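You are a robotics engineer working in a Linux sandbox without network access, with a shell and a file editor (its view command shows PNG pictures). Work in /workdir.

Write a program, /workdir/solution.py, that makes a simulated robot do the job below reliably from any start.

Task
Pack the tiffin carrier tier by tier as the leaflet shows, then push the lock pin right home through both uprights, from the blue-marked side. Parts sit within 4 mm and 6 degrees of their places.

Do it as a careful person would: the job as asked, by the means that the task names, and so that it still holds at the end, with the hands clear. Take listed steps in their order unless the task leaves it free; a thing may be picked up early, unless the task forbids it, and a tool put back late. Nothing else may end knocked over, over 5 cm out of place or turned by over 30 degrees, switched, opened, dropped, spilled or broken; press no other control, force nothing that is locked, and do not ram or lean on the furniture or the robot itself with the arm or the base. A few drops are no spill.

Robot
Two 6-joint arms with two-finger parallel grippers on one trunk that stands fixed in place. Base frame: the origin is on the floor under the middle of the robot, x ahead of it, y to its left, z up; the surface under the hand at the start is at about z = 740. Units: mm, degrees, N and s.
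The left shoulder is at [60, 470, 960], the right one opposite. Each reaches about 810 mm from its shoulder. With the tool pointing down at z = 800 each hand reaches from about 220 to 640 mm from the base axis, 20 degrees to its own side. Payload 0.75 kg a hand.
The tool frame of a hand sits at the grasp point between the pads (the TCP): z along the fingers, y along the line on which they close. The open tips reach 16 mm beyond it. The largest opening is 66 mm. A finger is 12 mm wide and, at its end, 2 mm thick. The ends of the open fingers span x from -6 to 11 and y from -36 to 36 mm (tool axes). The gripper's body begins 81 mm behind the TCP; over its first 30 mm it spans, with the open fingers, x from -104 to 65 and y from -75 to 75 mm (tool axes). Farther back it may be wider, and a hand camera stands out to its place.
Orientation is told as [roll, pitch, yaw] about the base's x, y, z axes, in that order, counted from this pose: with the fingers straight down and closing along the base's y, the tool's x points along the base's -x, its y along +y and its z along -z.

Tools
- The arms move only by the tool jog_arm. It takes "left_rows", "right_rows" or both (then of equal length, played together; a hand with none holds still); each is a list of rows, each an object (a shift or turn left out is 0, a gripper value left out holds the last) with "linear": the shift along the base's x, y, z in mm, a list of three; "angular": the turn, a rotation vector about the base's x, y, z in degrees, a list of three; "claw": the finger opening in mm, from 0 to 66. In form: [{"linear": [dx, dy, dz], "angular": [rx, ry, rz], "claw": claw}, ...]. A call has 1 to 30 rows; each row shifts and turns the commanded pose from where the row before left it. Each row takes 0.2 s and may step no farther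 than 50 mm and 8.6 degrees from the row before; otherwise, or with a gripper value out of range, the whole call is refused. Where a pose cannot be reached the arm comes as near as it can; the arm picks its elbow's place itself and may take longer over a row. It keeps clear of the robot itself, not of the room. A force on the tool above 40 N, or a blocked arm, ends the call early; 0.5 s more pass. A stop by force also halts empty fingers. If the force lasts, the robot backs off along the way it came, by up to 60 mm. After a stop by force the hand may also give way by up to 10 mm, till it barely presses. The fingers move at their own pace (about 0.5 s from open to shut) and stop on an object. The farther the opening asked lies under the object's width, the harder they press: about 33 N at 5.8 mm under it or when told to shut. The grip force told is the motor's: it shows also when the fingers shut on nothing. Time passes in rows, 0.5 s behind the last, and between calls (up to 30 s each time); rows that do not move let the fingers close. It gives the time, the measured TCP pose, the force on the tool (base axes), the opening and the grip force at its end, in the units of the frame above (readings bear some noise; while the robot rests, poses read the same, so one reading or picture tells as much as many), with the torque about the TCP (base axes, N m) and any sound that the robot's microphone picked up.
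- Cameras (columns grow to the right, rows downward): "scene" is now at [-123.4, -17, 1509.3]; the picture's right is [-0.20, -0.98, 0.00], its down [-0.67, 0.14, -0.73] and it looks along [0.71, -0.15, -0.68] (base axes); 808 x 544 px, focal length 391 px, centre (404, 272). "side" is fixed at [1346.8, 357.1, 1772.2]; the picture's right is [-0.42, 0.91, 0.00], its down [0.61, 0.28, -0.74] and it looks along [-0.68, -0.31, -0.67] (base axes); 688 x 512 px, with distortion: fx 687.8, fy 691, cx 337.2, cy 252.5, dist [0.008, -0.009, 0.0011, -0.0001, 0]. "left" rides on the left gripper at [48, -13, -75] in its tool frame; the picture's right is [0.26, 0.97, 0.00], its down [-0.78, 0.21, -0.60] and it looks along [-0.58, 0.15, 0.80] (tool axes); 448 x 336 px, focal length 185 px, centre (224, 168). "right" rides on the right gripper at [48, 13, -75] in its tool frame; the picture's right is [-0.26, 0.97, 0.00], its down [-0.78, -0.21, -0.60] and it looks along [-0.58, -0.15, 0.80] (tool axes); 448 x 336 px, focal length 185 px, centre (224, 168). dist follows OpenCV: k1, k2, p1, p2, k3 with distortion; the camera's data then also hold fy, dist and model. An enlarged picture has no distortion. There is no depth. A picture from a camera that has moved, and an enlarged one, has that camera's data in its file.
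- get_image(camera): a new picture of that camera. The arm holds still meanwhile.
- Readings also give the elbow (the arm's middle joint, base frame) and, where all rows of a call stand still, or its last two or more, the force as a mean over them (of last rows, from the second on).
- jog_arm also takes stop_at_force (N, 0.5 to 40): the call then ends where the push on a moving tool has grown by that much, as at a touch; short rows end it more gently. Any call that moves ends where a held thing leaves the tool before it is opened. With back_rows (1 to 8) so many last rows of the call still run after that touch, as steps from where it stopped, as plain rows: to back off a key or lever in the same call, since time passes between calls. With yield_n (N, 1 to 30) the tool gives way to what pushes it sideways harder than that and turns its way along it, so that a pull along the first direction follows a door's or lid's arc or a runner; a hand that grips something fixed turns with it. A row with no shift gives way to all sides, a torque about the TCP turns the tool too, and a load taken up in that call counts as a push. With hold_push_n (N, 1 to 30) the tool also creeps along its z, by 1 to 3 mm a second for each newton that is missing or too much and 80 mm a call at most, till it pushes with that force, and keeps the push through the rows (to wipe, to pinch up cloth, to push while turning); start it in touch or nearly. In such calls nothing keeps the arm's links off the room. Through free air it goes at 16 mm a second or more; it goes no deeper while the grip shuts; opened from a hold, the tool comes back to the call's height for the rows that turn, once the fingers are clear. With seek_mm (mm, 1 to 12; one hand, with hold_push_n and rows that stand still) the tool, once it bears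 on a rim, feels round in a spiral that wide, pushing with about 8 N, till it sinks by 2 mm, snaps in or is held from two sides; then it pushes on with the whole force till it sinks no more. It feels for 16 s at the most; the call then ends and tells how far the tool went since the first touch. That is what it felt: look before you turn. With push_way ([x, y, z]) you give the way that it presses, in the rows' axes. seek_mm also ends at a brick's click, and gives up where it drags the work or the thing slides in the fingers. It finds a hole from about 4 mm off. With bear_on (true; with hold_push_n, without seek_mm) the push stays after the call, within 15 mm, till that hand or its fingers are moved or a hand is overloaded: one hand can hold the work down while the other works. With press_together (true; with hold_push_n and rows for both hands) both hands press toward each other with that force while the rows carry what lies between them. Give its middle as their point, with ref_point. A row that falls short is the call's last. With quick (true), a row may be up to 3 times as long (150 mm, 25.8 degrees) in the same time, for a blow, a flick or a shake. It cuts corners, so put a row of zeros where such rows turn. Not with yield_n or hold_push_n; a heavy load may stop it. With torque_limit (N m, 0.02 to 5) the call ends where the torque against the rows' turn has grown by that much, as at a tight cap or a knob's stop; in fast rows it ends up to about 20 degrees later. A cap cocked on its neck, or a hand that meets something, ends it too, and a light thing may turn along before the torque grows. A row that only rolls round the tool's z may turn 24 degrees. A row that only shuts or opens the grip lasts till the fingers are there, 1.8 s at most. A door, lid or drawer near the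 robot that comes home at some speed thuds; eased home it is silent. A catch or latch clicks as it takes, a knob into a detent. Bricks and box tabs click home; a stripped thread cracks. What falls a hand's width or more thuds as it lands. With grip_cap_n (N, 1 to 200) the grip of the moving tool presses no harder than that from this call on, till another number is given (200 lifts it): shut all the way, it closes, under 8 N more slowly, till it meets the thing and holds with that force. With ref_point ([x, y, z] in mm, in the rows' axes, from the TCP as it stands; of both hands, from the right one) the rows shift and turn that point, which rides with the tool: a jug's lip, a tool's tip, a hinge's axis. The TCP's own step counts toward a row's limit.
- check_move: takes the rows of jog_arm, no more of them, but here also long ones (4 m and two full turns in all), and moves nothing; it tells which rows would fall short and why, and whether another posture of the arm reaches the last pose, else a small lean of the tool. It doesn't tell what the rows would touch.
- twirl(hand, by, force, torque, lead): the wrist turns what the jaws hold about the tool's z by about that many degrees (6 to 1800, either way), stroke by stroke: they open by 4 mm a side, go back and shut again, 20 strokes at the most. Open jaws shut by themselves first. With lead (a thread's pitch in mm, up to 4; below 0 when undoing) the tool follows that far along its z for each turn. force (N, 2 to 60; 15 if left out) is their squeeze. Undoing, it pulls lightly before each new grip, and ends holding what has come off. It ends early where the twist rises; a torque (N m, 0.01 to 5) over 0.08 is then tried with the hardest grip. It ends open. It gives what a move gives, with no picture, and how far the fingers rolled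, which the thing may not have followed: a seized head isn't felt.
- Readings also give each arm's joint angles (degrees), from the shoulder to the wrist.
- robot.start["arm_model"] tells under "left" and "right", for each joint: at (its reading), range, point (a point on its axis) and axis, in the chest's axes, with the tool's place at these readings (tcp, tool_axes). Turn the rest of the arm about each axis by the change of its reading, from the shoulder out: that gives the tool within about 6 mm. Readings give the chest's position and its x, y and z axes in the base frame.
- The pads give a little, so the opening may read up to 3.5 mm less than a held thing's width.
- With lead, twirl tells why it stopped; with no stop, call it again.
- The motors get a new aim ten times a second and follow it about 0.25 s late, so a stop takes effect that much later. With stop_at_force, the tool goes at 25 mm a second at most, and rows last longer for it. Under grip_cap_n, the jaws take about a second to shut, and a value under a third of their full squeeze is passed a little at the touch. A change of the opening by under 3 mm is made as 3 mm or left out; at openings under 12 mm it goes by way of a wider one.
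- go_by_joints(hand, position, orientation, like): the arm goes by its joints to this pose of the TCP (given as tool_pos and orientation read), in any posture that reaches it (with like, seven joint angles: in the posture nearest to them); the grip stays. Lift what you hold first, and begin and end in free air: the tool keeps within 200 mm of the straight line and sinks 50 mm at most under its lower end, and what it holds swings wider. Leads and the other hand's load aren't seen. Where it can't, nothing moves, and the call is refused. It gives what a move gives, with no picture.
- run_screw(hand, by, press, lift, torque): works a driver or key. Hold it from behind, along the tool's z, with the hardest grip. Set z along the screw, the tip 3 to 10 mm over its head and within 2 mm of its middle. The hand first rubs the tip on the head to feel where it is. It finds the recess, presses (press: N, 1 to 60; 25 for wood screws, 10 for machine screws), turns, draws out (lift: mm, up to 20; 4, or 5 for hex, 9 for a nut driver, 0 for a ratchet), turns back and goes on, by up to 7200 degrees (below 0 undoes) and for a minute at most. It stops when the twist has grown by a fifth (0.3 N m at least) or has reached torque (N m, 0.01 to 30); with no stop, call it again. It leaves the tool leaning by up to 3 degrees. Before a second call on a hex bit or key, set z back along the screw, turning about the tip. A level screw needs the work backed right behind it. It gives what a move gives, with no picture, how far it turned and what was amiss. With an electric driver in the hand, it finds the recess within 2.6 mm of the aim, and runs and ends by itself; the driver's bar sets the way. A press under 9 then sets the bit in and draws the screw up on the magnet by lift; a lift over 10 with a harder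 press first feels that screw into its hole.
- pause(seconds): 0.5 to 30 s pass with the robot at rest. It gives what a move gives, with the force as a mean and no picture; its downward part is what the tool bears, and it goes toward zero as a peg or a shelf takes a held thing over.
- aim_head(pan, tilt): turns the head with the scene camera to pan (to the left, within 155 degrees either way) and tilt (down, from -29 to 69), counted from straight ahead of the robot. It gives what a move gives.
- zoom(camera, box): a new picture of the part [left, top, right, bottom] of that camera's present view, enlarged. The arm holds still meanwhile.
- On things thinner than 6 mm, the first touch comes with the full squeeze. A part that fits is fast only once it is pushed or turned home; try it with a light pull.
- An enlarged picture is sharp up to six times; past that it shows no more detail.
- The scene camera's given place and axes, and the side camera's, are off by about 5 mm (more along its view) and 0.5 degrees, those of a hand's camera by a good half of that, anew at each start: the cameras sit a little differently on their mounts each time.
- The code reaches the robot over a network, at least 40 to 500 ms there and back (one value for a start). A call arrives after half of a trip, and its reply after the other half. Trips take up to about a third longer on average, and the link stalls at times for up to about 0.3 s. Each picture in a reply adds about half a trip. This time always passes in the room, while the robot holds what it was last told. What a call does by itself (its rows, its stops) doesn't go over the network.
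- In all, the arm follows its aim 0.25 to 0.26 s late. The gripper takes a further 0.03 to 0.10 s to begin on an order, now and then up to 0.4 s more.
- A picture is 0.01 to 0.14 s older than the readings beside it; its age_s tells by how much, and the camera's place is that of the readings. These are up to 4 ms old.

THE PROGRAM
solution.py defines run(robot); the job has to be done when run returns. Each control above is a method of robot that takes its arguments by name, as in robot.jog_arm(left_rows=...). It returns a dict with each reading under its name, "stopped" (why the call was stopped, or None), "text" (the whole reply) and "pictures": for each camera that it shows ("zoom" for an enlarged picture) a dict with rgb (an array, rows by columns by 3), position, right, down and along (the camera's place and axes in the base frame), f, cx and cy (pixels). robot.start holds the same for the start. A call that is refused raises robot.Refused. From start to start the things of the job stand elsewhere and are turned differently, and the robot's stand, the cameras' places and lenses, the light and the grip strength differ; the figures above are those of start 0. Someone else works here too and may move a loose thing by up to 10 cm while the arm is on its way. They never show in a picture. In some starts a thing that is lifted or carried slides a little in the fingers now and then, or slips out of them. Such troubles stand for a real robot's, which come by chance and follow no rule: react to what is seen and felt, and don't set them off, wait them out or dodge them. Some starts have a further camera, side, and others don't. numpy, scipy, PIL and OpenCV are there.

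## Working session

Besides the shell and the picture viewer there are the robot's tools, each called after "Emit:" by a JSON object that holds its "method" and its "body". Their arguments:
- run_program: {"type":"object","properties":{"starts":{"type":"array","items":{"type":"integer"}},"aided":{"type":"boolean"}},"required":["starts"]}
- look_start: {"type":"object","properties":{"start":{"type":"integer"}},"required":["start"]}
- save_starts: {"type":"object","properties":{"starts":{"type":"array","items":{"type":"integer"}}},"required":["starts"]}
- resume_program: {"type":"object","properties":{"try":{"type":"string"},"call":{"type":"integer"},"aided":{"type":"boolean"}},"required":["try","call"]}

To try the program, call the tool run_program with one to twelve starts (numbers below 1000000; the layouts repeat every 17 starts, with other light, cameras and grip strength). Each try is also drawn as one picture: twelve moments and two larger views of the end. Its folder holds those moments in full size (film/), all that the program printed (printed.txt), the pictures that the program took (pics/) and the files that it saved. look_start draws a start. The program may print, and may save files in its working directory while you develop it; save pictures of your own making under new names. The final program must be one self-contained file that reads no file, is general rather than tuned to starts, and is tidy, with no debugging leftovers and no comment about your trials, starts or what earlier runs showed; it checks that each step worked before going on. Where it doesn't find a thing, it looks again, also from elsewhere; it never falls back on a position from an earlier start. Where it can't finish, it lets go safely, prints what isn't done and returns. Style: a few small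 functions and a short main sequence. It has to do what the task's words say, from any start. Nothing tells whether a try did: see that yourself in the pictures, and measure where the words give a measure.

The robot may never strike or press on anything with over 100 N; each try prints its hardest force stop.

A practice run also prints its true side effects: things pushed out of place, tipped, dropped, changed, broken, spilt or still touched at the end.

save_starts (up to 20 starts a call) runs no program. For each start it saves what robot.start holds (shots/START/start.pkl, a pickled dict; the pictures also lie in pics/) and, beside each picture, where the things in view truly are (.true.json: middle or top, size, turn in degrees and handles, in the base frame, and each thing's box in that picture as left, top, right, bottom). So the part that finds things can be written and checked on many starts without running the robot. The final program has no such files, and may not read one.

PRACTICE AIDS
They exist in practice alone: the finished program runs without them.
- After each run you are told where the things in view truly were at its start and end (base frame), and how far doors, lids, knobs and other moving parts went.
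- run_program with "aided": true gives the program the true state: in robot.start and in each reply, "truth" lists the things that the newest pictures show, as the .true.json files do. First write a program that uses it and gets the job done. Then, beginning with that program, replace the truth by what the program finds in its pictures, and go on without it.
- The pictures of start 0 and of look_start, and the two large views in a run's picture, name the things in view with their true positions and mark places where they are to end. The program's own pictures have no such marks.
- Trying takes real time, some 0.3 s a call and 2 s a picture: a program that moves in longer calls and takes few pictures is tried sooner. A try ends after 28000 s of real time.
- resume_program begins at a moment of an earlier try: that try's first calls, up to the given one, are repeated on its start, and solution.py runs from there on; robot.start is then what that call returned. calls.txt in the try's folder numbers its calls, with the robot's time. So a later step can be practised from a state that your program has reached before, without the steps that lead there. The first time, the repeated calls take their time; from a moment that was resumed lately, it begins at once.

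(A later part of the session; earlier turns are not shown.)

```bash
cd /workdir && wc -l src/*.py && cat build.sh && cat src/d_cell.py
```

```text
  366 src/a_geometry.py
  389 src/b_vision.py
  200 src/c_arm.py
  193 src/d_cell.py
  590 src/e_task.py
 1738 total
#!/bin/sh
cd /workdir; cat src/[a-e]_*.py > core.py
if [ "$1" = final ]; then cp core.py solution.py; else cat core.py dev/hook.py $1 > solution.py; fi
python3 -m py_compile solution.py && wc -l core.py


# -------------------------------------------------------------------- looking

Attempt = namedtuple('Attempt', 'score fit pose spread')


class Cell:
    """The robot and all that it knows about the table."""

    def __init__(self, robot):
        self.robot, self.belief = robot, Belief()
        self.arms = [Arm(hand, robot, self.belief) for hand in ('left', 'right')]
        robot.aim_head(pan=0, tilt=50)
        self.head = Camera('scene', robot, self.belief)
        self.stock = [Part(kind, self.belief) for kind in KINDS for _ in range(kind.count)]
        self.frame, self.fences, self.view, self.stale = self.stock[0], np.zeros((0, 3)), None, True
        self.refuted, self.first_view = [], None

    def known(self, *kinds):
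        return [part for part in self.stock if part.root().known and any(part.kind is kind for kind in kinds or KINDS)]

    def loose(self, *kinds):
        return [part for part in self.known(*kinds) if not part.holder]

    def missing(self, kind):
        return [part for part in self.stock if part.kind is kind and not part.known]

    def packed(self, *kinds):
        return [part for kind in kinds for part in self.stock if part.kind is kind and part.root() is not part]

    def held(self, arm=None):
        return next((part for part in self.stock if part.holder in ([arm] if arm else self.arms)), None)

    def blockers(self, camera, part):
        shapes = [(other.shape, other.pose()) for other in self.known() if other is not part]
        for arm in self.arms:
            shapes += [(arm.fingers(), arm.pose())] if arm is camera.arm else arm.shapes()
        return [(shape, inv(camera.pose()) @ place) for shape, place in shapes]

    def relation(self, camera, part):
        """The part's pose before the camera, and the keys that it depends on."""
        return lambda: inv(camera.pose()) @ part.pose(), camera.keys() + part.keys()

    def spread(self, camera, part):
        predict, keys = self.relation(camera, part)
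        return self.belief.spread(predict, keys) + fit_floor(predict()) + 0.15 * np.eye(6)

    def picture(self, camera, parts):
        """An enlarged picture of wherever these parts may be."""
        pixels = []
        for part in parts:
            root = np.linalg.cholesky(self.spread(camera, part))
            frames = inv(camera.pose()) @ part.pose() @ poses(2.5 * np.r_[root.T, -root.T])
            pixels.append(camera.lens.project(apply(frames, part.shape.corners)).reshape(-1, 2))
        pixels = np.vstack(pixels)
        return camera.zoom(pixels.min(0) - 4, pixels.max(0) + 4)

    def fit(self, camera, picture, part, wider=0):
        spread = self.spread(camera, part) + np.diag(np.square(wider * part.freedom()))
        return fit_shape(picture, part.shape, inv(camera.pose()) @ part.pose(), spread, self.blockers(camera, part))

    def measure(self, camera, picture, part):
        """Update a part from a picture: True if it is seen, False if it is not there, None if hidden."""
        predict, keys = self.relation(camera, part)
        fit = self.fit(camera, picture, part)
        shown = fit.count
        if shown < 30:
            return None
        for wider in (6, 0, 9):
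            if fit.score < GOOD_FIT:
                other = self.fit(camera, picture, part, wider)
                fit = other if (other.score - fit.score) * np.sqrt(other.count) > 0.2 * wider else fit
        change = twist(predict(), fit.pose)
        jumped = change @ solve(self.spread(camera, part), change) > 30
        if fit.score < (GOOD_FIT if jumped else FAIR_FIT):
            return False if shown >= 60 else None
        if jumped:
            part.root().loosen(6 + norm(change[:3]), 6 + norm(change[3:]))
        self.belief.update(predict, keys, fit)
        return True

    def look(self, camera, *parts):
        picture = self.picture(camera, parts)
        return [self.measure(camera, picture, part) for part in parts]

    def calibrate(self, arm):
        """Find how a hand's camera sits, from its picture of the fingertips."""
        def predict():
            return inv(arm.camera.pose()) @ arm.pose()

        pixels = arm.camera.lens.project(apply(predict(), arm.fingers().points))
        picture = arm.camera.zoom(pixels.min(0) - 15, pixels.max(0) + 15)
        fit = fit_shape(picture, arm.fingers(), predict(), self.belief.spread(predict, [arm.camera]), [], solid=False)
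        if fit.score > SURE_FIT:
            self.belief.update(predict, [arm.camera], fit)
            arm.calibrated = True

    def attempt(self, camera, picture, part, start):
        """Fit a part from a guess. The score favours standing level and is zero for an unlikely fit."""
        tilted = lean(start) > 1
        spread = np.array([5, 5, 6, 5, 5, 4] if tilted else [5, 5, 0.2 if part.kind is FRAME else 4, 0.1, 0.1, 4])
        part.set(start, spread)
        fit = self.fit(camera, picture, part)
        found = camera.pose() @ fit.pose
        likely = fit.count >= (0.4 * len(part.shape.points) if camera.arm else 60) and abs(found - start)[2, 3] < 28
        part.lose()
        return Attempt(likely * (fit.score - 0.02 * tilted), fit, slid_to(found, camera.pose(), start[2, 3]), spread)

    def find(self, camera, part, places, rests=(0,)):
        """Try to find a part about one of these places on a line of sight: turned any way, tilted or fallen."""
        kind = part.kind
        middle = apply(inv(camera.pose()), places[-1:] + (0, 0, 0.4 * kind.shape.corners[:, 2].max()))[0]
        pixel, half = camera.lens.project(middle), 0.8 * (kind.shape.size + 40) * camera.lens.focal / middle[2]
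        picture = camera.zoom(pixel - half, pixel + half)
        attempts = [self.attempt(camera, picture, part, start) for place, rest in product(places, rests)
                    for start in sweep(picture, kind, camera.pose(), place, rest, self.blockers(camera, part))]
        for _ in range(3):
            attempts.sort(key=lambda attempt: -attempt.score)
            attempts += [self.attempt(camera, picture, part, best.pose) for best in attempts[:1]]
        best = max(attempts, key=lambda attempt: attempt.score, default=None)
        if not best or not self.credible(kind, best):
            return False
        place = best.pose if best.spread[3] > 1 else level(best.pose, best.pose[2, 3])
        part.set(place, best.spread * (2, 2, 1, 1, 1, 2))
        self.belief.update(*self.relation(camera, part), best.fit)
        if kind is FRAME:
            self.face_blue(camera, picture)
        return True

    def credible(self, kind, find):
        """Whether a find is good enough and no known part. It takes more if it lies fallen or it was refuted before."""
        others = [other.pose() for other in self.known() if kind is not FRAME and other is not self.frame]
        refuted = any(apart(find.pose, other) < 60 for other in self.refuted)
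        needed = SURE_FIT if refuted else (GOOD_FIT + SURE_FIT) / 2 if lean(find.pose) > FALLEN_LEAN else GOOD_FIT
        return find.score > needed and all(norm(twist(find.pose, other)[:3]) > 15 for other in others)

    def refute(self, part):
        self.refuted.append(part.pose())
        part.lose()

    def face_blue(self, camera, picture):
        """Turn the frame's axes so that +x is the blue-marked side."""
        band = np.array([list(product([UPRIGHT_X], range(-6, 7, 2), range(140, 155, 2)))], float)
        blues = []
        for angle in (0, 180):
            points = apply(inv(camera.pose()) @ self.frame.pose() @ pose(rz=angle), band)
            red, _, blue = picture.sample(picture.rgb, points)[0].T
            blues.append(np.log((blue + 8) / (red + 8)).mean())
        if blues[1] > blues[0]:
            self.frame.set(self.frame.pose() @ pose(rz=180), 3 * self.frame.freedom())
            self.measure(camera, picture, self.frame)

    def places(self, camera, kind, spot, thorough):
        """Where a part may stand whose patch shows at that spot: on the table or, if thorough, on other things."""
        ray = position(camera.pose()) - spot
        rest = np.r_[spot[:2], TABLE + (0 if kind is FRAME else 5)]
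        if not thorough:
            return rest[None]
        if kind is FRAME:
            return rest + np.outer((0, -30, -60, 30), ray * (1, 1, 0) / ray[2])
        top = 5 + (TIER_HEIGHT - 5) * len(self.packed(*TIERS))
        stacked = rest + np.outer((max(top - 42, 0), top, 150), ray / ray[2])
        near = [place for place in stacked for frame in self.known(FRAME) if apart(pose(*place), frame.pose()) < 100]
        return np.array([rest, rest + 25 * ray / ray[2], *near])

    def find_all(self, camera, picture, kind, thorough=False):
        """Try the likeliest patches, coloured or strange; whether all parts of the kind are known then."""
        top = self.packed(*TIERS)[-1:] if kind is FRAME else []
        view = TableView(picture, camera.pose(), self.known(kind) if thorough else self.known())
        coloured = view.coloured(top[0].kind, top[0].pose()[2, 3] - TABLE) if top else view.coloured(kind, 0)
        handled = any(part.held_width for part in self.stock if part.kind is kind)
        strange = view.strange(kind, self.first_view) if kind.falls and handled and not thorough else ()
        for spots, rests, patience in ((strange, (0, *kind.falls), 4), (coloured, (0,), 6)):
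            for spot in spots:
                if not self.missing(kind) or not patience:
                    break
                places = self.places(camera, kind, spot, thorough)
                patience -= not self.find(camera, self.missing(kind)[0], places, rests)
        return not self.missing(kind)

    def survey(self):
        """Check the parts that lie loose, and look for those that are missing."""
        for part in self.loose():
            just_moved = part is self.frame and part.moves and not self.packed(GREEN)
            if just_moved or self.look(self.head, part) == [False]:
                self.find(self.head, part, part.foot()[None])
        picture = self.head.overview()
        for kind in filter(self.missing, KINDS):
            self.find_all(self.head, picture, kind)
        self.view = TableView(picture, self.head.pose(), self.known())
        self.first_view = self.first_view or self.view
        self.fences, self.stale = np.vstack([self.view.leaflet(), self.view.basket()]), False
```

```bash
cd /workdir && cat src/e_task.py
```

```text
# ------------------------------------------------------------------- planning

# A seat is a pose on a holder (None is the table). The pauses are distances on the way in.
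Seat = namedtuple('Seat', 'holder place pauses cost')
Plan = namedtuple('Plan', 'cost arm part grip seat')
BACK_OFF, LIFT, ABOVE_FRAME = 75, 25, UPRIGHT_TOP + 12
SEAT_Z = {GREEN.name: 4.0, YELLOW.name: 47.0, RED.name: 90.0, LID.name: 133.0}
PIN_HOME = pose(UPRIGHT_X + 1.5 + PIN_HEAD, 0, HOLE_Z, rz=180)
PIN_CLEAR, PIN_BEFORE_HOLES, PIN_THROUGH = 176, (160, 22), 12
PIN_PAUSES = (PIN_CLEAR, 160, 147, 100, 50, 22, 10, 9)
LEAFLET = (GREEN, RICE, YELLOW, POT, RED, CURRY, LID, PIN)


def seat_pose(seat, part, distance=0):
    place = seat.holder.pose() @ seat.place if seat.holder else seat.place
    return place @ pose(x=-distance) if part.kind is PIN and seat.holder else pose(z=distance) @ place


def seats_for(cell, kind):
    """The free places for this kind of part. Those in a tier make up for half of that tier's offset."""
    if kind is PIN:
        return [Seat(cell.frame, PIN_HOME, PIN_PAUSES, 0)]
    if kind.name in SEAT_Z:
        holder, z = cell.frame, SEAT_Z[kind.name]
        places = [pose(z=z, rz=angle) for angle in range(0, 360, 15 if kind is LID else 180)]
    else:
        holder = cell.packed(*TIERS)[-1]
        z = SEAT_Z[holder.kind.name] + FLOOR_Z
        places = [pose(rz=angle) @ pose(0, BOX_KNOB_Y + 0.3, FLOOR_Z) for angle in (0, 180)]
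    if kind is POT:
        places = [pose(x, y, FLOOR_Z, rz=angle) for x, y, angle in product((24, -24), (24, -24), range(0, 360, 15))]
    halfway = pose(*position(inv(holder.pose()) @ cell.frame.pose())[:2] / 2)
    entry = ABOVE_FRAME - z
    pauses = (entry, entry - 20, 14) if kind in TIERS else (entry, 48, 22)
    taken = [position(inv(holder.pose()) @ part.pose()) for part in cell.packed(kind)]
    free = [place for place in places if all(norm(position(place) - other) > 20 for other in taken)]
    return [Seat(holder, halfway @ place, pauses, 0) for place in free]


def table_seats(cell, part, cost, rest=0, movable=()):
    """Free places on the bare table, with any heading, the cheapest first."""
    room = cell.view.room([part, *movable], obstacles(cell, part, *movable))
    places = TableView.GRID[::4, ::4][room[::4, ::4] > part.kind.blob[0]]
    if not len(places):
        return []
    frames = poses([(*place, TABLE, 0, 0, angle) for place in places for angle in range(-180, 180, 15)])
    frames = frames @ part.shape.resting(rest)
    outline = part.shape.points[::len(part.shape.points) // 80]
    gaps = room[cell.view.cells(apply(frames, outline))].min(1)
    costs = np.where(gaps > 8, cost(frames) + (np.maximum(20 - gaps, 0) / 9) ** 2, np.inf)
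    order = np.argsort(costs)[:np.isfinite(costs).sum()]
    return [Seat(None, frames[i], (40, 20), costs[i]) for i in np.r_[order[:100], order[100::len(order) // 600 + 1]]]


def obstacles(cell, *ignored):
    """Points on all things but these parts."""
    return np.vstack([cell.fences] + [apply(part.pose(), part.shape.points)
                                      for part in cell.known() if part not in ignored])


def clearance(arm, tool, opening, points):
    """The room that the gripper and forearm have from the points, the boards and the robot's trunk."""
    hand = hand_shape(round(opening))
    near = apply(inv(tool), points)
    near = near[(abs(near - (-25, 0, -110)) < (115, 100, 150)).all(1)]
    _, fore, _, _ = links(arm.shoulder, np.nan_to_num(arm.joints_at(tool)))
    along = apply(inv(fore), points)
    along[:, 0] -= np.clip(along[:, 0], 0, FOREARM)
    x, _, z = apply(tool, hand.corners[hand.corners[:, 2] < 0]).min(0)
    return min(hand.distance(near), norm(along, axis=1).min(initial=np.inf) - 40, z - TABLE - 9, x - TRUNK_X)


def crowding(arm, tools, opening, points):
    """A cost for too little room at these tool poses."""
    room = 10
    for tool in tools:
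        room = min(room, clearance(arm, tool, opening, points))
        if room < 1:
            return np.inf
    return ((10 - room) / 3.5) ** 2


def backed_off(tools, distance):
    """Tool poses drawn back so far, midway between straight up and along the fingers, in the plane of the pads."""
    way = (0, 0, 1) - tools[..., :3, 2] - tools[..., 2:3, 1] * tools[..., :3, 1]
    return poses(np.concatenate([distance * way / norm(way, axis=-1, keepdims=True), 0 * way], -1)) @ tools


def taking_strain(arm, tools):
    """The strain of taking a part with these tool poses; the edge of the arm's range is the last resort."""
    def total(reserve):
        at, lifted, backed = (arm.strain(stage, reserve)
                              for stage in (tools, pose(z=LIFT) @ tools, backed_off(tools, BACK_OFF)))
        return np.maximum(at, lifted) + 0.2 * backed

    return np.minimum(total(1), total(0.3) + 6)


def taking_crowding(plan, points):
    tools = [backed_off(plan.part.pose() @ plan.grip.tool, distance) for distance in (0, 30, BACK_OFF)]
    return crowding(plan.arm, tools + [pose(z=70) @ tools[-1]], plan.grip.width + 16, points)


def putting_crowding(plan, points):
    entry, near, home = (seat_pose(plan.seat, plan.part, distance) @ plan.grip.tool
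                         for distance in plan.seat.pauses[:2] + (0,))
    tools = [home, *between(home, near, 28), *between(near, plan.arm.within_reach(entry, 0.7), 40)]
    return crowding(plan.arm, tools, plan.grip.width + 10, points)


def options(arm, part, seats, taking):
    """All plans within this arm's reach; their cost leaves out the room around the hand."""
    in_hand = taking and part.holder is arm
    grips = part.kind.grips + part.kind.fallen_grips * part.fallen
    if in_hand:
        grips = [Grip(inv(part.pose()) @ arm.pose(), part.held_width, 0)]
    tools, _, costs = map(np.array, zip(*grips))
    if taking and not in_hand:
        costs = costs + taking_strain(arm, part.pose() @ tools)
    usable = np.flatnonzero(np.isfinite(costs))
    if not seats or not len(usable):
        return []
    costs = costs[usable, None] + [seat.cost for seat in seats]
    for share in (0, 1):
        ends = np.array([seat_pose(seat, part, seat.pauses[1] * share) for seat in seats])
        costs = costs + arm.strain(ends @ tools[usable, None], reserve=0.4 if in_hand else 1) / 2
    return [Plan(costs[g, s], arm, part, grips[usable[g]], seats[s]) for g, s in np.argwhere(np.isfinite(costs))]


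def choose(cell, parts, seats, arms=None, taking=True):
    """The least awkward way to take one of the parts to one of the seats, or None."""
    plans = [plan for part in parts for arm in arms or ([part.holder] if part.holder else cell.arms)
             for plan in options(arm, part, seats, taking)]
    points = {part: obstacles(cell, part) for part in parts}
    best, limit, known = None, np.inf, {}
    for plan in sorted(plans, key=lambda plan: plan.cost):
        cost = plan.cost
        if cost > limit:
            break
        ends = [(taking_crowding, plan.part.pose())] * (taking and not plan.part.holder)
        for crowded, place in ends + [(putting_crowding, seat_pose(plan.seat, plan.part))]:
            key = crowded, plan.arm, plan.part, ((place @ plan.grip.tool).round(2) + 0).tobytes()
            if cost < limit:
                known[key] = known[key] if key in known else crowded(plan, points[plan.part])
                cost += known[key]
        if cost < limit:
            best, limit = plan._replace(cost=cost), cost - 0.1
    return best


def aside(cell, parts, cost, rests=(0,)):
    """The best way to put one of the parts on a free spot of the table, or None."""
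    plans = [choose(cell, [part], table_seats(cell, part, cost, rest)) for part, rest in product(parts, rests)]
    return min(filter(None, plans), key=lambda plan: plan.cost, default=None)


def out_of_way(cell, parts, frame):
    """The best way to stand one of the parts well off this place of the frame, yet near it."""
    return aside(cell, parts, lambda frames: np.where(apart(frames, frame) < 170, np.inf,
                                                      ((apart(frames, frame) - 260) / 80) ** 2))


def frame_cost(cell, frames):
    """How hard packing is with the frame here: both arms have to reach it, the right one its blue side."""
    left, right = (apart(frames, arm.stand()) for arm in cell.arms)
    turned = abs((heading(frames) + 105 + 180) % 360 - 180)
    pin_entry_x = (frames @ pose(x=260))[..., 0, 3]
    excess = [(left - 580) / 25, (right - 525) / 25, (turned - 15) / 12, (205 - pin_entry_x) / 12]
    return (np.maximum(excess, 0) ** 2).sum(0)


def frame_plan(cell):
    """A move towards having the empty frame where it is easy to pack, or None if it can stay."""
    def in_way(frames):
        return np.array([apart(frames, part.pose()) < 85 + part.shape.radius for part in small])

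    frame, held, small = cell.frame, cell.held(), cell.known(RICE, CURRY, POT)
    stands = frame is not held and lean(frame.pose()) < 2
    worth = frame_cost(cell, frame.pose()) - 2 - 2 * frame.moves if stands else np.inf
    if worth < 0:
        return None
    if frame is not held:
        seats = table_seats(cell, frame, lambda frames: frame_cost(cell, frames) + 1.5 * in_way(frames).sum(0),
                            movable=small)
        if not seats or seats[0].cost > worth:
            return None
        blocking = [held] if held else [part for part, blocks in zip(small, in_way(seats[0].place)) if blocks]
        plan = out_of_way(cell, blocking, seats[0].place)
        if plan or held:
            return plan
    seats = table_seats(cell, frame, lambda frames: frame_cost(cell, frames))
    return choose(cell, [frame], [seat for seat in seats if seat.cost < worth])


def righting_plan(cell, parts):
    """The way to tip a fallen part until it sinks onto its foot, or else to lay it with its knob towards an arm."""
    def cost(frames):
        middle, knob = (np.array([apart(frames @ pose(z=z), arm.stand()) for arm in cell.arms]) for z in (0, 100))
        return (((middle - 430) / 80) ** 2 + (knob - middle + 100) / 40).min(0)

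    return next(filter(None, (aside(cell, parts, cost, (rest, -rest)) for rest in (38, 90, 145))), None)


def packing_plan(cell, kind):
    """The way to pack one more of this kind: straight, or by way of the table for another hand or grip."""
    def second_move(frames):
        costs = [plan.cost + taking_strain(plan.arm, frames @ plan.grip.tool) for plan in seconds]
        return np.where(apart(frames, cell.frame.pose()) < 150, np.inf, np.min(costs, axis=0))

    loose = cell.loose(kind)
    parts = [cell.held()] if cell.held() else [part for part in loose if in_frame(cell, part.pose())] or loose
    if all(part.fallen for part in parts):
        return righting_plan(cell, parts)
    parts, seats = [part for part in parts if not part.fallen], seats_for(cell, kind)
    straight = choose(cell, parts, seats)
    if straight and straight.cost < 5:
        return straight
    seconds = list(filter(None, (choose(cell, parts[:1], seats, [arm], taking=False) for arm in cell.arms)))
    detour = aside(cell, parts, second_move) if seconds else None
    if detour and (not straight or detour.cost + 2 + 3 * detour.part.moves < straight.cost):
        return detour
    return straight


def next_plan(cell, kind):
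    held = cell.held()
    plan = None if cell.packed(GREEN) else frame_plan(cell)
    if not plan and held and held.kind is not kind:
        return out_of_way(cell, [held], cell.frame.pose())
    return plan or packing_plan(cell, kind)


# --------------------------------------------------------------------- moving

def in_frame(cell, place, reach=70):
    return cell.frame.known and not cell.frame.holder and apart(place, cell.frame.pose()) < reach


def pin_gap(cell, part):
    """How far from home a pin is whose head lies about in line with the holes; infinite for anything else."""
    if not part or part.kind is not PIN or not cell.frame.known:
        return np.inf
    x, y, z = position(inv(cell.frame.pose() @ PIN_HOME) @ part.pose())
    return -x if x < 20 and np.hypot(y, z) < 30 else np.inf


def withdraw(cell, arm, lift=0):
    """Draw the hand and its load straight out of the frame; anywhere else, just lift them so far."""
    part = cell.held(arm)
    way = np.array([0.0, 0, lift])
    if in_frame(cell, arm.pose(), 110):
        lowest = part.foot()[2] if part else arm.pose()[2, 3] - FINGER_Z
        way[2] = max(lift, TABLE + ABOVE_FRAME - lowest)
    if pin_gap(cell, part) < PIN_CLEAR:
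        way = position(cell.frame.pose() @ PIN_HOME @ pose(-PIN_CLEAR)) - position(part.pose())
    if norm(way) > 8:
        arm.move(pose(*way) @ arm.pose(), step=6, free=False)


def raised(arm, tool, height):
    """The tool pose moved up so high, drawn in towards the shoulder as far as need be."""
    inward = np.r_[arm.shoulder[:2] - position(tool)[:2], 0]
    for share in (0, 0.02, 0.04, 0.06, 0.09, 0.12, 0.16, 0.2, 0.25, -0.1, -0.2):
        high = pose(*share * inward) @ pose(z=max(TABLE + height - tool[2, 3], 0)) @ tool
        if np.isfinite(arm.strain(high, reserve=0.3)):
            return high
    return tool


def arch(arm, goal, height):
    """Postures that go straight up, across at that height, and straight down to the goal."""
    up, over = raised(arm, arm.pose(), height), raised(arm, goal, height)
    path = np.vstack([arm.joints_at(between(arm.pose(), up, 20)), joint_path(*arm.joints_at(np.array([up, over]))),
                      arm.joints_at(between(over, goal, 20))])
    return path[np.isfinite(path).all(1)]


def tightness(cell, arm, path, opening):
    """A cost for the room that the hand and its load lack along a path."""
    part = cell.held(arm)
    points, cost = obstacles(cell, part), 0
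    for joints in path:
        tool = arm.pose_at(joints)
        room = clearance(arm, tool, opening, points)
        if part:
            near = apply(inv(tool @ inv(arm.pose()) @ part.pose()), points)
            room = min(room, part.shape.distance(near[norm(near, axis=1) < part.shape.size + 25]))
        cost += max(22 - room, 0) + 5 * max(3 - room, 0)
    return cost


def travel(cell, arm, goal, opening=None):
    """Go to a tool pose in the lowest arch that clears all things, with the other arm parked."""
    if np.isinf(arm.strain(goal, reserve=0)):
        raise Trouble('the %s arm cannot reach that far' % arm.hand)
    withdraw(cell, arm)
    best, least = None, np.inf
    for height in (100, 140, 190, 240, 280, 320) if cell.frame.known else (320,):
        if 0.15 * height < least:
            path = arch(arm, goal, height)
            cost = 0.15 * height + tightness(cell, arm, path, max(opening or 0, arm.opening))
            if cost < least:
                best, least = path, cost
    arm.follow(best)
    if opening:
        arm.claw(opening)


def park(cell, arm):
    """Take an arm out of the head camera's way; with a load, to above where that came from."""
    goal = pose(210, 600 * arm.side, TABLE + 350, rz=40 * arm.side) @ pose(ry=-10) @ DOWN
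    if cell.held(arm):
        goal = raised(arm, arm.origin, 240 if in_frame(cell, arm.origin, 200) else 150)
    if arm.miss(goal) > 40:
        travel(cell, arm, goal)


# -------------------------------------------------------- taking and putting

def gripped(arm, part):
    """Whether the fingers have closed on something as wide as the part."""
    return max(1, part.held_width - 5) < arm.opening < part.held_width + 6


def check_hold(cell, part):
    """Measure how a part lies in the hand, where it may have slid."""
    for shift, cameras in ((0.5, [part.holder.camera]), (4, [part.holder.camera, cell.head])):
        part.loosen(shift, 2.5 * shift)
        if gripped(part.holder, part) and any([cell.look(camera, part)[0] for camera in cameras]):
            return
    raise Trouble('the %s is not seen in the hand' % part.kind.name)


def reach_for(cell, arm, part, grip, distance, tolerance):
    """Look at a part from the hand, then go to that distance from the grip on it."""
    part.loosen(0.3, 0.3)
    if cell.look(arm.camera, part) != [True]:
        cell.refute(part)
        raise Trouble('the %s is not under the hand' % part.kind.name)
    arm.settle(backed_off(part.pose() @ grip.tool, distance), tolerance)


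def pick(cell, arm, part, grip):
    """Take a part. Fingers that meet something wider try again higher up; those that meet nothing, deeper."""
    part.held_width, wide, back = grip.width, grip.width + 16, 0
    park(cell, cell.arms[arm is cell.arms[0]])
    travel(cell, arm, backed_off(part.pose() @ grip.tool, BACK_OFF), opening=wide)
    if not arm.calibrated:
        cell.calibrate(arm)
    for distance in (35, 0):
        reach_for(cell, arm, part, grip, distance, 3)
    for _ in range(3):
        reach_for(cell, arm, part, grip, back, 1.6)
        arm.claw(0)
        if gripped(arm, part):
            arm.origin = arm.pose()
            part.set(part.pose(), 2, holder=arm)
            if pin_gap(cell, part) > PIN_THROUGH:
                withdraw(cell, arm, LIFT)
            return check_hold(cell, part)
        back += 1.7 if arm.opening > grip.width else -1.7
        arm.claw(wide)
    raise Trouble('the %s cannot be gripped' % part.kind.name)


def tool_for(arm, part, seat, distance):
    return seat_pose(seat, part, distance) @ inv(part.pose()) @ arm.pose()


def watch(cell, arm, part, seat, shift):
    """Measure the part against the frame and its top tier, which may all have shifted that much."""
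    marks = [cell.frame] + cell.packed(*TIERS)[-1:] if seat.holder else []
    for thing in marks[:1] + [part]:
        thing.loosen(shift, 1.5 * shift)
    things = marks + [part]
    for thing, *seen in zip(things, cell.look(arm.camera, *things), cell.look(cell.head, *things)):
        if marks and not any(seen) and (thing is part or False in seen):
            raise Trouble('the %s is not where it was expected' % thing.kind.name)


def line_up(cell, arm, part, seat, distance, tolerance):
    """Bring the held part to a point on its way in, looking until it is there or is seen to push the carrier.

    Tells whether it came near enough.
    """
    start = seat_pose(seat, part)
    for look in range(5):
        goal = tool_for(arm, part, seat, distance)
        points = apply(inv(arm.pose()) @ part.pose(), part.shape.corners[::7])
        way = position(seat_pose(seat, part, 1)) - position(seat_pose(seat, part))
        miss = arm.miss(goal, points, way)
        if miss < 1.3 * tolerance or look == 4 or np.isinf(arm.strain(goal, reserve=0.1)):
            return miss < 3 * tolerance
        arm.settle(goal, tolerance, points, way, step=2.5 if part.kind is PIN else 6)
        watch(cell, arm, part, seat, 0.3)
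        if apart(seat_pose(seat, part), start) > 4.5:
            return False


def seated(part, seat, sideways, along):
    off = twist(seat_pose(seat, part), part.pose()) * part.kind.freedom
    if part.kind is PIN:
        return abs(off[0]) < 0.6 * along and norm(off[1:3]) < 4 and norm(off[3:]) < 2.5
    return norm(off[:2]) < sideways and abs(off[2]) < along and norm(off[3:5]) < along and abs(off[5]) < 4.5


def bedded(part, seat):
    """The part's pose, laid flat on its seat."""
    return seat_pose(seat, part) @ level(inv(seat_pose(seat, part)) @ part.pose(), 0)


def go_home(cell, arm, part, seat):
    """Go the last stretch, with another go if the part sticks. The pin is pushed; the others are eased in.

    Tells whether the part hangs so close over its seat that it will sink flat onto it.
    """
    for goes_left in (2, 1, 0):
        line_up(cell, arm, part, seat, seat.pauses[-1], 1.2)
        arm.move(tool_for(arm, part, seat, -4 if part.kind is PIN else 2), step=2.5, free=part.kind is not PIN)
        watch(cell, arm, part, seat, 1)
        if seated(part, seat, sideways=6, along=3.5 if part.kind is PIN and goes_left else 8):
            return part.kind is not PIN and line_up(cell, arm, part, seat, 2.5, 1.0)
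        arm.move(tool_for(arm, part, seat, seat.pauses[-1]), step=4, free=False)
    raise Trouble('the %s does not go home' % part.kind.name)


def let_go(cell, arm, part):
    """Open as wide as there is room, and lift the hand off the part."""
    points = obstacles(cell, part)
    openings = [min(part.held_width + spare, 66) for spare in (18, 14, 10, 7)]
    arm.claw(next((wide for wide in openings if clearance(arm, arm.pose(), wide, points) > 2.5), openings[-1]))
    clear = backed_off(arm.pose(), 45) if part.fallen else pose(z=45) @ arm.pose()
    if part.kind is FRAME or part.fallen and lean(part.pose()) < FALLEN_LEAN:
        part.set(level(part.pose(), TABLE), (6 if part.fallen else 2.5) * FLAT)
    else:
        part.set(part.pose(), 2.5)
    part.moves += 1
    arm.move(clear, step=5, free=False)


def set_down(cell, arm, part, seat):
    """Stand the held part on the table."""
    cell.stale = True
    travel(cell, arm, arm.within_reach(tool_for(arm, part, seat, seat.pauses[0]), 0.7))
    for distance in (seat.pauses[1], seat.pauses[1] / 2, -2.5):
        watch(cell, arm, part, seat, 1.5)
        arm.move(tool_for(arm, part, seat, distance), step=4, free=distance > 0)
    let_go(cell, arm, part)
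    watch(cell, arm, part, seat, 1)


def bring_in(cell, arm, part, seat):
    """Carry the held part to the carrier and lead it most of the way in."""
    def entry(higher):
        return arm.within_reach(pose(z=higher) @ tool_for(arm, part, seat, seat.pauses[0]), 0.7)

    travel(cell, arm, entry(30 if part.kind is PIN else 0))
    check_hold(cell, part)
    watch(cell, arm, part, seat, 0.5)
    arm.settle(entry(0), 3)
    for distance in seat.pauses[1:-1]:
        if not line_up(cell, arm, part, seat, distance, 1 if part.kind is PIN and distance in PIN_BEFORE_HOLES else 2):
            raise Trouble('the %s cannot be lined up' % part.kind.name)


def put_in(cell, arm, part, seat):
    """Pack the held part. It counts as packed once it is seen in its seat with the hand off it."""
    if pin_gap(cell, part) > PIN_THROUGH:
        bring_in(cell, arm, part, seat)
    sinks_flat = go_home(cell, arm, part, seat)
    let_go(cell, arm, part)
    if sinks_flat:
        part.set(bedded(part, seat), 2.5 * FLAT)
    watch(cell, arm, part, seat, 0.7)
    if not seated(part, seat, sideways=min(2.1 + 0.3 * part.moves, 3.2), along=3.5):
        raise Trouble('the %s is not seated' % part.kind.name)
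    part.set(part.pose() if part.kind is PIN else bedded(part, seat), 0.8 * FLAT, seat.holder)


def unload(cell, part):
    """Free the hand without a drop: on a free spot of the table, else where the part came from."""
    arm = part.holder
    if arm.opening < 1:
        return part.lose()
    plan = cell.view and out_of_way(cell, [part], cell.frame.pose())
    if plan:
        return set_down(cell, arm, part, plan.seat)
    cell.stale = True
    travel(cell, arm, pose(z=LIFT) @ arm.origin)
    arm.move(arm.origin, step=4, free=False)
    let_go(cell, arm, part)


# ------------------------------------------------------------------- the task

def regroup(cell):
    """Make sure of what is in the hand, take the arms aside and look over the table."""
    if cell.held():
        try:
            check_hold(cell, cell.held())
        except Trouble:
            unload(cell, cell.held())
    for arm in cell.arms:
        park(cell, arm)
    cell.survey()


def search_for(cell, kind):
    """Look closely for missing parts: with the head, then with the free hands from above the table."""
    if cell.find_all(cell.head, cell.head.overview(), kind, thorough=True):
        return
    for arm in [arm for arm in cell.arms[::-1] if not cell.held(arm)]:
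        for x, y in ((300, 430), (450, 430), (430, 130), (300, 130)):
            lookout = pose(x, y * arm.side, TABLE + 290, rz=-20 * arm.side) @ DOWN
            travel(cell, arm, arm.within_reach(lookout, 0.7), opening=60)
            if cell.find_all(arm.camera, arm.camera.overview(), kind, thorough=True):
                return park(cell, arm)
        park(cell, arm)
    raise Stuck('a %s is nowhere to be seen' % kind.name)


def step(cell, kind):
    """Take or put one part, on the way to having one more of this kind packed."""
    if cell.stale:
        regroup(cell)
    for needed in filter(cell.missing, (FRAME, kind)):
        search_for(cell, needed)
    plan = next_plan(cell, kind)
    if not plan:
        if cell.held():
            unload(cell, cell.held())
        else:
            cell.refute(cell.loose(kind)[0])
        raise Trouble('there is no way to pack the %s' % kind.name)
    if not plan.part.holder:
        pick(cell, plan.arm, plan.part, plan.grip)
    else:
        (put_in if plan.seat.holder else set_down)(cell, plan.arm, plan.part, plan.seat)


def pack(cell, kind):
    """Pack all parts of a kind, looking anew after any trouble."""
    patience = 6 + 2 * kind.count
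    for _ in range(50):
        try:
            step(cell, kind)
        except (Trouble, cell.robot.Refused) as trouble:
            print('Looking again:', trouble)
            cell.stale, patience = True, patience - 1
        if len(cell.packed(kind)) == kind.count:
            return
        if not patience:
            break
    raise Stuck('packing the %s did not work out' % kind.name)


def stand_clear(cell):
    """Set down what is still in a hand and take both arms aside."""
    for _ in range(3):
        try:
            if cell.held():
                unload(cell, cell.held())
            for arm in cell.arms:
                park(cell, arm)
            return
        except (Trouble, cell.robot.Refused) as trouble:
            print('While standing clear:', trouble)


def report(cell):
    undone = [kind.name for kind in LEAFLET if len(cell.packed(kind)) < kind.count]
    if undone:
        print('Not packed:', ', '.join(undone))
    elif False in cell.look(cell.head, cell.frame, *cell.packed(LID, PIN)):
        print('The carrier was packed and locked, but does not look so at the end.')
    else:
        print('The carrier is packed and locked.')


def run(robot):
    cell = Cell(robot)
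    try:
        for kind in LEAFLET:
            pack(cell, kind)
    except Stuck as reason:
        print('Giving up:', reason)
    stand_clear(cell)
    report(cell)
```

```bash
cd /workdir && cat src/c_arm.py && cat dev/scores.py
```

```text
# ----------------------------------------------------------- arms and cameras

UPPER_ARM, FOREARM, WRIST = np.array([59.55, 0, 300]), 300.0, 199.7
FRICTION, FRICTION_PER_SAG = np.array([0.33, 0.42, 0.36, 0.15, 0.15, 0.35]), np.array([0, 0.28, 0.18, 0, 0, 0])
FLEX = np.array([1.2, 1.2, 1.2, 0.3, 0.3, 0.3])


def links(shoulder, joints):
    """The frames of the upper arm, forearm and wrist, and of the tool."""
    upper = pose(*shoulder, rz=joints[0]) @ pose(ry=joints[1])
    fore = upper @ pose(*UPPER_ARM, ry=joints[2] - 90)
    wrist = fore @ pose(FOREARM, rx=joints[3]) @ pose(ry=joints[4])
    return upper, fore, wrist, wrist @ pose(rx=joints[5]) @ pose(WRIST, ry=90)


def joints_for(shoulder, tools):
    """The joint angles for one tool pose or many; not a number where out of reach."""
    x, y, z = np.moveaxis(tools[..., :3, 3] - WRIST * tools[..., :3, 2] - shoulder, -1, 0)
    upper = norm(UPPER_ARM)
    with np.errstate(invalid='ignore'):
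        bend = np.arccos((x * x + y * y + z * z - upper ** 2 - FOREARM ** 2) / (2 * upper * FOREARM))
    rise = np.arctan2(z, np.hypot(x, y)) + np.arctan2(FOREARM * np.sin(bend), upper + FOREARM * np.cos(bend))
    swing, pitch, kink = np.arctan2(y, x), bend - rise, np.arctan2(UPPER_ARM[0], UPPER_ARM[2])
    fore = Rotation.from_euler('ZY', np.nan_to_num(np.stack([swing, pitch], -1)).reshape(-1, 2)).as_matrix()
    hand = np.swapaxes(fore.reshape(tools[..., :3, :3].shape), -1, -2) @ tools[..., :3, :3]
    return np.degrees(np.stack([swing, np.pi / 2 - kink - rise, bend + kink,
                                np.arctan2(hand[..., 1, 2], -hand[..., 2, 2]),
                                np.arccos(np.clip(hand[..., 0, 2], -1, 1)),
                                np.arctan2(hand[..., 0, 1], -hand[..., 0, 0])], -1))


def strain(joints, reserve=1.0):
    """How awkward a posture is; infinite near the joints' limits, a stretched elbow or a straight wrist."""
    low = np.array([-120, -80, 20, -110, 7, -173]) + reserve * np.array([0, 0, 14, 20, 15, 8])
    high = np.array([120, 70.5, 160, 110, 124, 173]) - reserve * np.array([0, 5.5, 10, 20, 6, 8])
    _, _, elbow, fore, _, roll = np.moveaxis(joints, -1, 0)
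    cost = (np.maximum(60 - elbow, 0) / 15) ** 2 + (fore / 45) ** 2 + (roll / 160) ** 4
    return np.where(((joints > low) & (joints < high)).all(-1), cost, np.inf)


class Camera:
    """The head camera, or the one that rides on an arm."""

    def __init__(self, name, robot, belief, arm=None):
        self.name, self.robot, self.belief, self.arm = name, robot, belief, arm
        data = robot.get_image(camera=name)['pictures'][name]
        self.lens = Picture(data)
        self.mount = inv(arm.reading) @ camera_pose(data) if arm else camera_pose(data)
        belief.reset(self, (2, 2, 3, 0.25, 0.25, 0.25) if arm else (4, 4, 7, 0.4, 0.4, 0.4))

    def pose(self):
        frame = self.mount @ pose(*self.belief[self])
        return self.arm.pose() @ frame if self.arm else frame

    def keys(self):
        return [self] + (self.arm.keys() if self.arm else [])

    def overview(self):
        return Picture(self.robot.get_image(camera=self.name)['pictures'][self.name])

    def zoom(self, low, high):
        """An enlarged picture that covers this box of pixels as far as it is in view."""
        size = self.lens.size
        low, high = np.clip(low, 0, size), np.clip(high, 0, size)
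        half = size / 2 * np.clip(((high - low) / size).max(), 1 / 6, 0.99)
        middle = np.clip((low + high) / 2, half, size - half)
        box = np.r_[middle - half, middle + half].round(2).tolist()
        return Picture(self.robot.zoom(camera=self.name, box=box)['pictures']['zoom'])


class Arm:
    """An arm that is aimed past its sag and friction. Its poses are true ones, as far as they are known."""

    def __init__(self, hand, robot, belief):
        self.hand, self.robot, self.belief = hand, robot, belief
        self.side = 1 if hand == 'left' else -1
        self.shoulder = np.array(robot.start['chest position']) + (60, 470 * self.side, 0)
        self.base, self.offsets, self.flex = self.keys()
        belief.reset(self.base, (4, 4, 4, 0.4, 0.4, 0.4))
        belief.reset(self.offsets, (0.6, 0.6, 0.7, 2.2, 2.2, 2.2))
        belief.reset(self.flex, FLEX)
        self.read(robot.start)
        self.restart()
        self.camera = Camera(hand, robot, belief, self)
        self.calibrated, self.origin, self.friction = False, None, FRICTION

    def keys(self):
        return [(self.hand, name) for name in ('base', 'offsets', 'flex')]

    def read(self, reply):
        tool = pose(*reply[self.hand + '_tool_pos'])
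        tool[:3, :3] = Rotation.from_euler('xyz', reply[self.hand + '_orientation'], degrees=True).as_matrix()
        self.reading, self.opening = tool @ DOWN, reply[self.hand + '_grip_width']
        slack = np.linspace(0, 1.5, 4)[:, None] * (self.shoulder - position(tool)) / 700
        options = joints_for(self.shoulder, poses(np.pad(slack, ((0, 0), (0, 3)))) @ self.reading)
        self.joints = options[np.isfinite(options).all(1).argmax()]

    def restart(self):
        """Take the robot's command to be the one that holds the arm where it is."""
        self.aim = links(self.shoulder, self.joints - self.sag(self.joints))[-1]
        self.way, self.trim = np.zeros(6), np.zeros(6)

    def sag(self, joints):
        upper, fore, wrist, tool = (frame[:3, :3] for frame in links(self.shoulder, joints))
        upper_load, fore_load, tool_load = np.cross([upper @ UPPER_ARM / 300, fore[:, 0], tool[:, 2]], (0, 0, -1))
        return np.array([0, upper[:, 1] @ (0.9 * upper_load + 0.62 * fore_load + 0.2 * tool_load),
                         fore[:, 1] @ (0.55 * fore_load + 0.2 * tool_load),
                         0.5 * fore[:, 0] @ tool_load, 0.35 * wrist[:, 1] @ tool_load, 0])

    def stand(self):
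        return pose(*self.shoulder) @ pose(*self.belief[self.base])

    def pose_at(self, joints):
        return self.stand() @ links(np.zeros(3), joints + self.belief[self.offsets])[-1] @ pose(*self.belief[self.flex])

    def pose(self):
        return self.pose_at(self.joints)

    def joints_at(self, tools):
        tools = inv(self.stand()) @ tools @ inv(pose(*self.belief[self.flex]))
        return joints_for(np.zeros(3), tools) - self.belief[self.offsets]

    def strain(self, tools, reserve=1.0):
        return strain(self.joints_at(tools), reserve)

    def within_reach(self, tool, reserve):
        """The tool pose, leaned towards the shoulder as far as need be."""
        x, y, _ = self.shoulder - position(tool)
        leans = poses(np.arange(40)[:, None] * np.array([0, 0, 0, -y, x, 0]) / np.hypot(x, y))
        leaned = pose(*position(tool)) @ leans @ pose(*-position(tool)) @ tool
        return leaned[np.isfinite(self.strain(leaned, reserve)).argmax()]

    def fingers(self):
        return hand_shape(round(self.opening), True)

    def shapes(self):
        """The gripper and the forearm, each with its pose."""
        return [(hand_shape(round(self.opening)), self.pose()), (forearm_shape(), links(self.shoulder, self.joints)[1])]

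    def send(self, rows):
        for first in range(0, len(rows), 30):
            reply = self.robot.jog_arm(**{self.hand + '_rows': rows[first:first + 30]})
            self.read(reply)
            if reply['stopped'] or 'short by' in reply['text']:
                self.read(self.robot.pause(seconds=0.5))
                self.restart()
                raise Trouble('the %s arm was stopped: %s' % (self.hand, reply['stopped'] or 'out of reach'))

    def follow(self, path, free=True):
        """Go through these postures, one to a row. In free air, learn from what is missed."""
        rows, last, start = [], self.joints, self.joints
        for joints in path:
            moved = abs(joints - last) > 0.06
            self.way, last = np.where(moved, np.sign(joints - last), self.way), np.where(moved, joints, last)
            sag = self.sag(joints)
            drag = self.way * (self.friction + FRICTION_PER_SAG * abs(sag))
            aim = links(self.shoulder, joints - sag + drag + self.trim)[-1]
            step = (twist(self.aim, aim).reshape(2, 3) @ self.aim[:3, :3].T)
            count = int(max(norm(step, axis=1) / (48, 8.3))) + 1
            rows += [{'linear': (step[0] / count).tolist(), 'angular': (step[1] / count).tolist()}] * count
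            self.aim = aim
        self.send(rows + [{}, {}])
        missed, short = free * (path[-1] - self.joints), len(path) < 10
        self.trim = np.clip(self.trim + (0.4 if short else 0.6) * missed, -2, 2)
        self.friction = np.clip(self.friction + 0.1 * short * missed * self.way, 0, 1.5)
        keep = np.exp(-norm(self.joints - start) / 60)
        self.belief.drift(self.flex, FLEX * np.sqrt(1 - keep ** 2), keep)

    def move(self, goal, step=10, free=True):
        """Take the tool straight to a pose; it leans where it could not get there otherwise.

        A short first step and a wait let joints that reverse catch up, or the tool would swerve.
        """
        fine = between(self.pose(), goal, 1.5)
        tools = [fine[0]] * 2 * (len(fine) > 2) + list(between(self.pose(), goal, step))
        path = self.joints_at(np.array([self.within_reach(tool, 0.2) for tool in tools]))
        if np.isinf(strain(path[-1], reserve=0)) or not np.isfinite(path).all():
            raise Trouble('the %s arm cannot reach that far' % self.hand)
        self.follow(path, free)

    def miss(self, goal, points=np.zeros((1, 3)), way=np.zeros(3)):
        """How far these points of the tool frame are from their goal; along the way it counts little."""
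        gaps = apply(self.pose(), points) - apply(goal, points)
        return norm(gaps - 0.65 * np.outer(gaps @ way, way), axis=1).max()

    def settle(self, goal, tolerance, points=np.zeros((1, 3)), way=np.zeros(3), step=8):
        for _ in range(4):
            if self.miss(goal, points, way) > tolerance:
                self.move(goal, step)

    def claw(self, opening):
        self.send([{'claw': float(opening)}, {}, {}])


def joint_path(start, end):
    """Postures a row apart, slowing down towards the end."""
    count = int(1.4 * (abs(end - start) / (3.5, 3, 4, 6, 6, 7)).max()) + 1
    return end + (start - end) * np.linspace(1, 0, count + 1)[1:, None] ** 1.4
import pickle,glob,sys,numpy as np,collections
sys.path.insert(0,'/workdir')
N={'frame':'tiffin frame','lid':'tiffin lid'}
C={'frame':(0,0,89.5),'lid':(0,0,13),'rice box':(0,3.1,17),'curry box':(0,3.1,17),'chutney pot':(0,0,17),'lock pin':(78,0,0)}
S=collections.defaultdict(list)
for d in sorted(glob.glob('/workdir/runs/03[0-9]_start*')+glob.glob('/workdir/runs/02[3-9]_start*')):
    try: R=pickle.load(open(d+'/rec.pkl','rb'))
    except Exception: continue
    for r in R:
        if '/' not in r['tag'] or r['tag'].startswith('find') or r['cam'] is None or r['ok'] is None: continue
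        cam,k=r['tag'].split('/'); ts=r['truth'].get(N.get(k,k))
        if not ts: continue
        c=(r['cam']@r['pose']@np.r_[C.get(k,(0,0,24)),1])[:3]; e=min(np.linalg.norm(c-t['centre']) for t in ts)
        S[k,cam=='scene','here' if e<13 else 'gone' if e>22 else 'near'].append((round(r['score'],2),d[14:],r['pic'],r['ok']))
for k in sorted(S):
    v=sorted(S[k]); s=[x[0] for x in v]
    if k[2]=='here': print(k,len(v),'low',s[:10],'p1 %.2f p10 %.2f'%tuple(np.percentile(s,(1,10))))
    elif k[2]=='gone': print(k,len(v),'high',s[::-1][:10])
print([x for x in sorted(S['chutney pot',False,'here'])[:14]])
```

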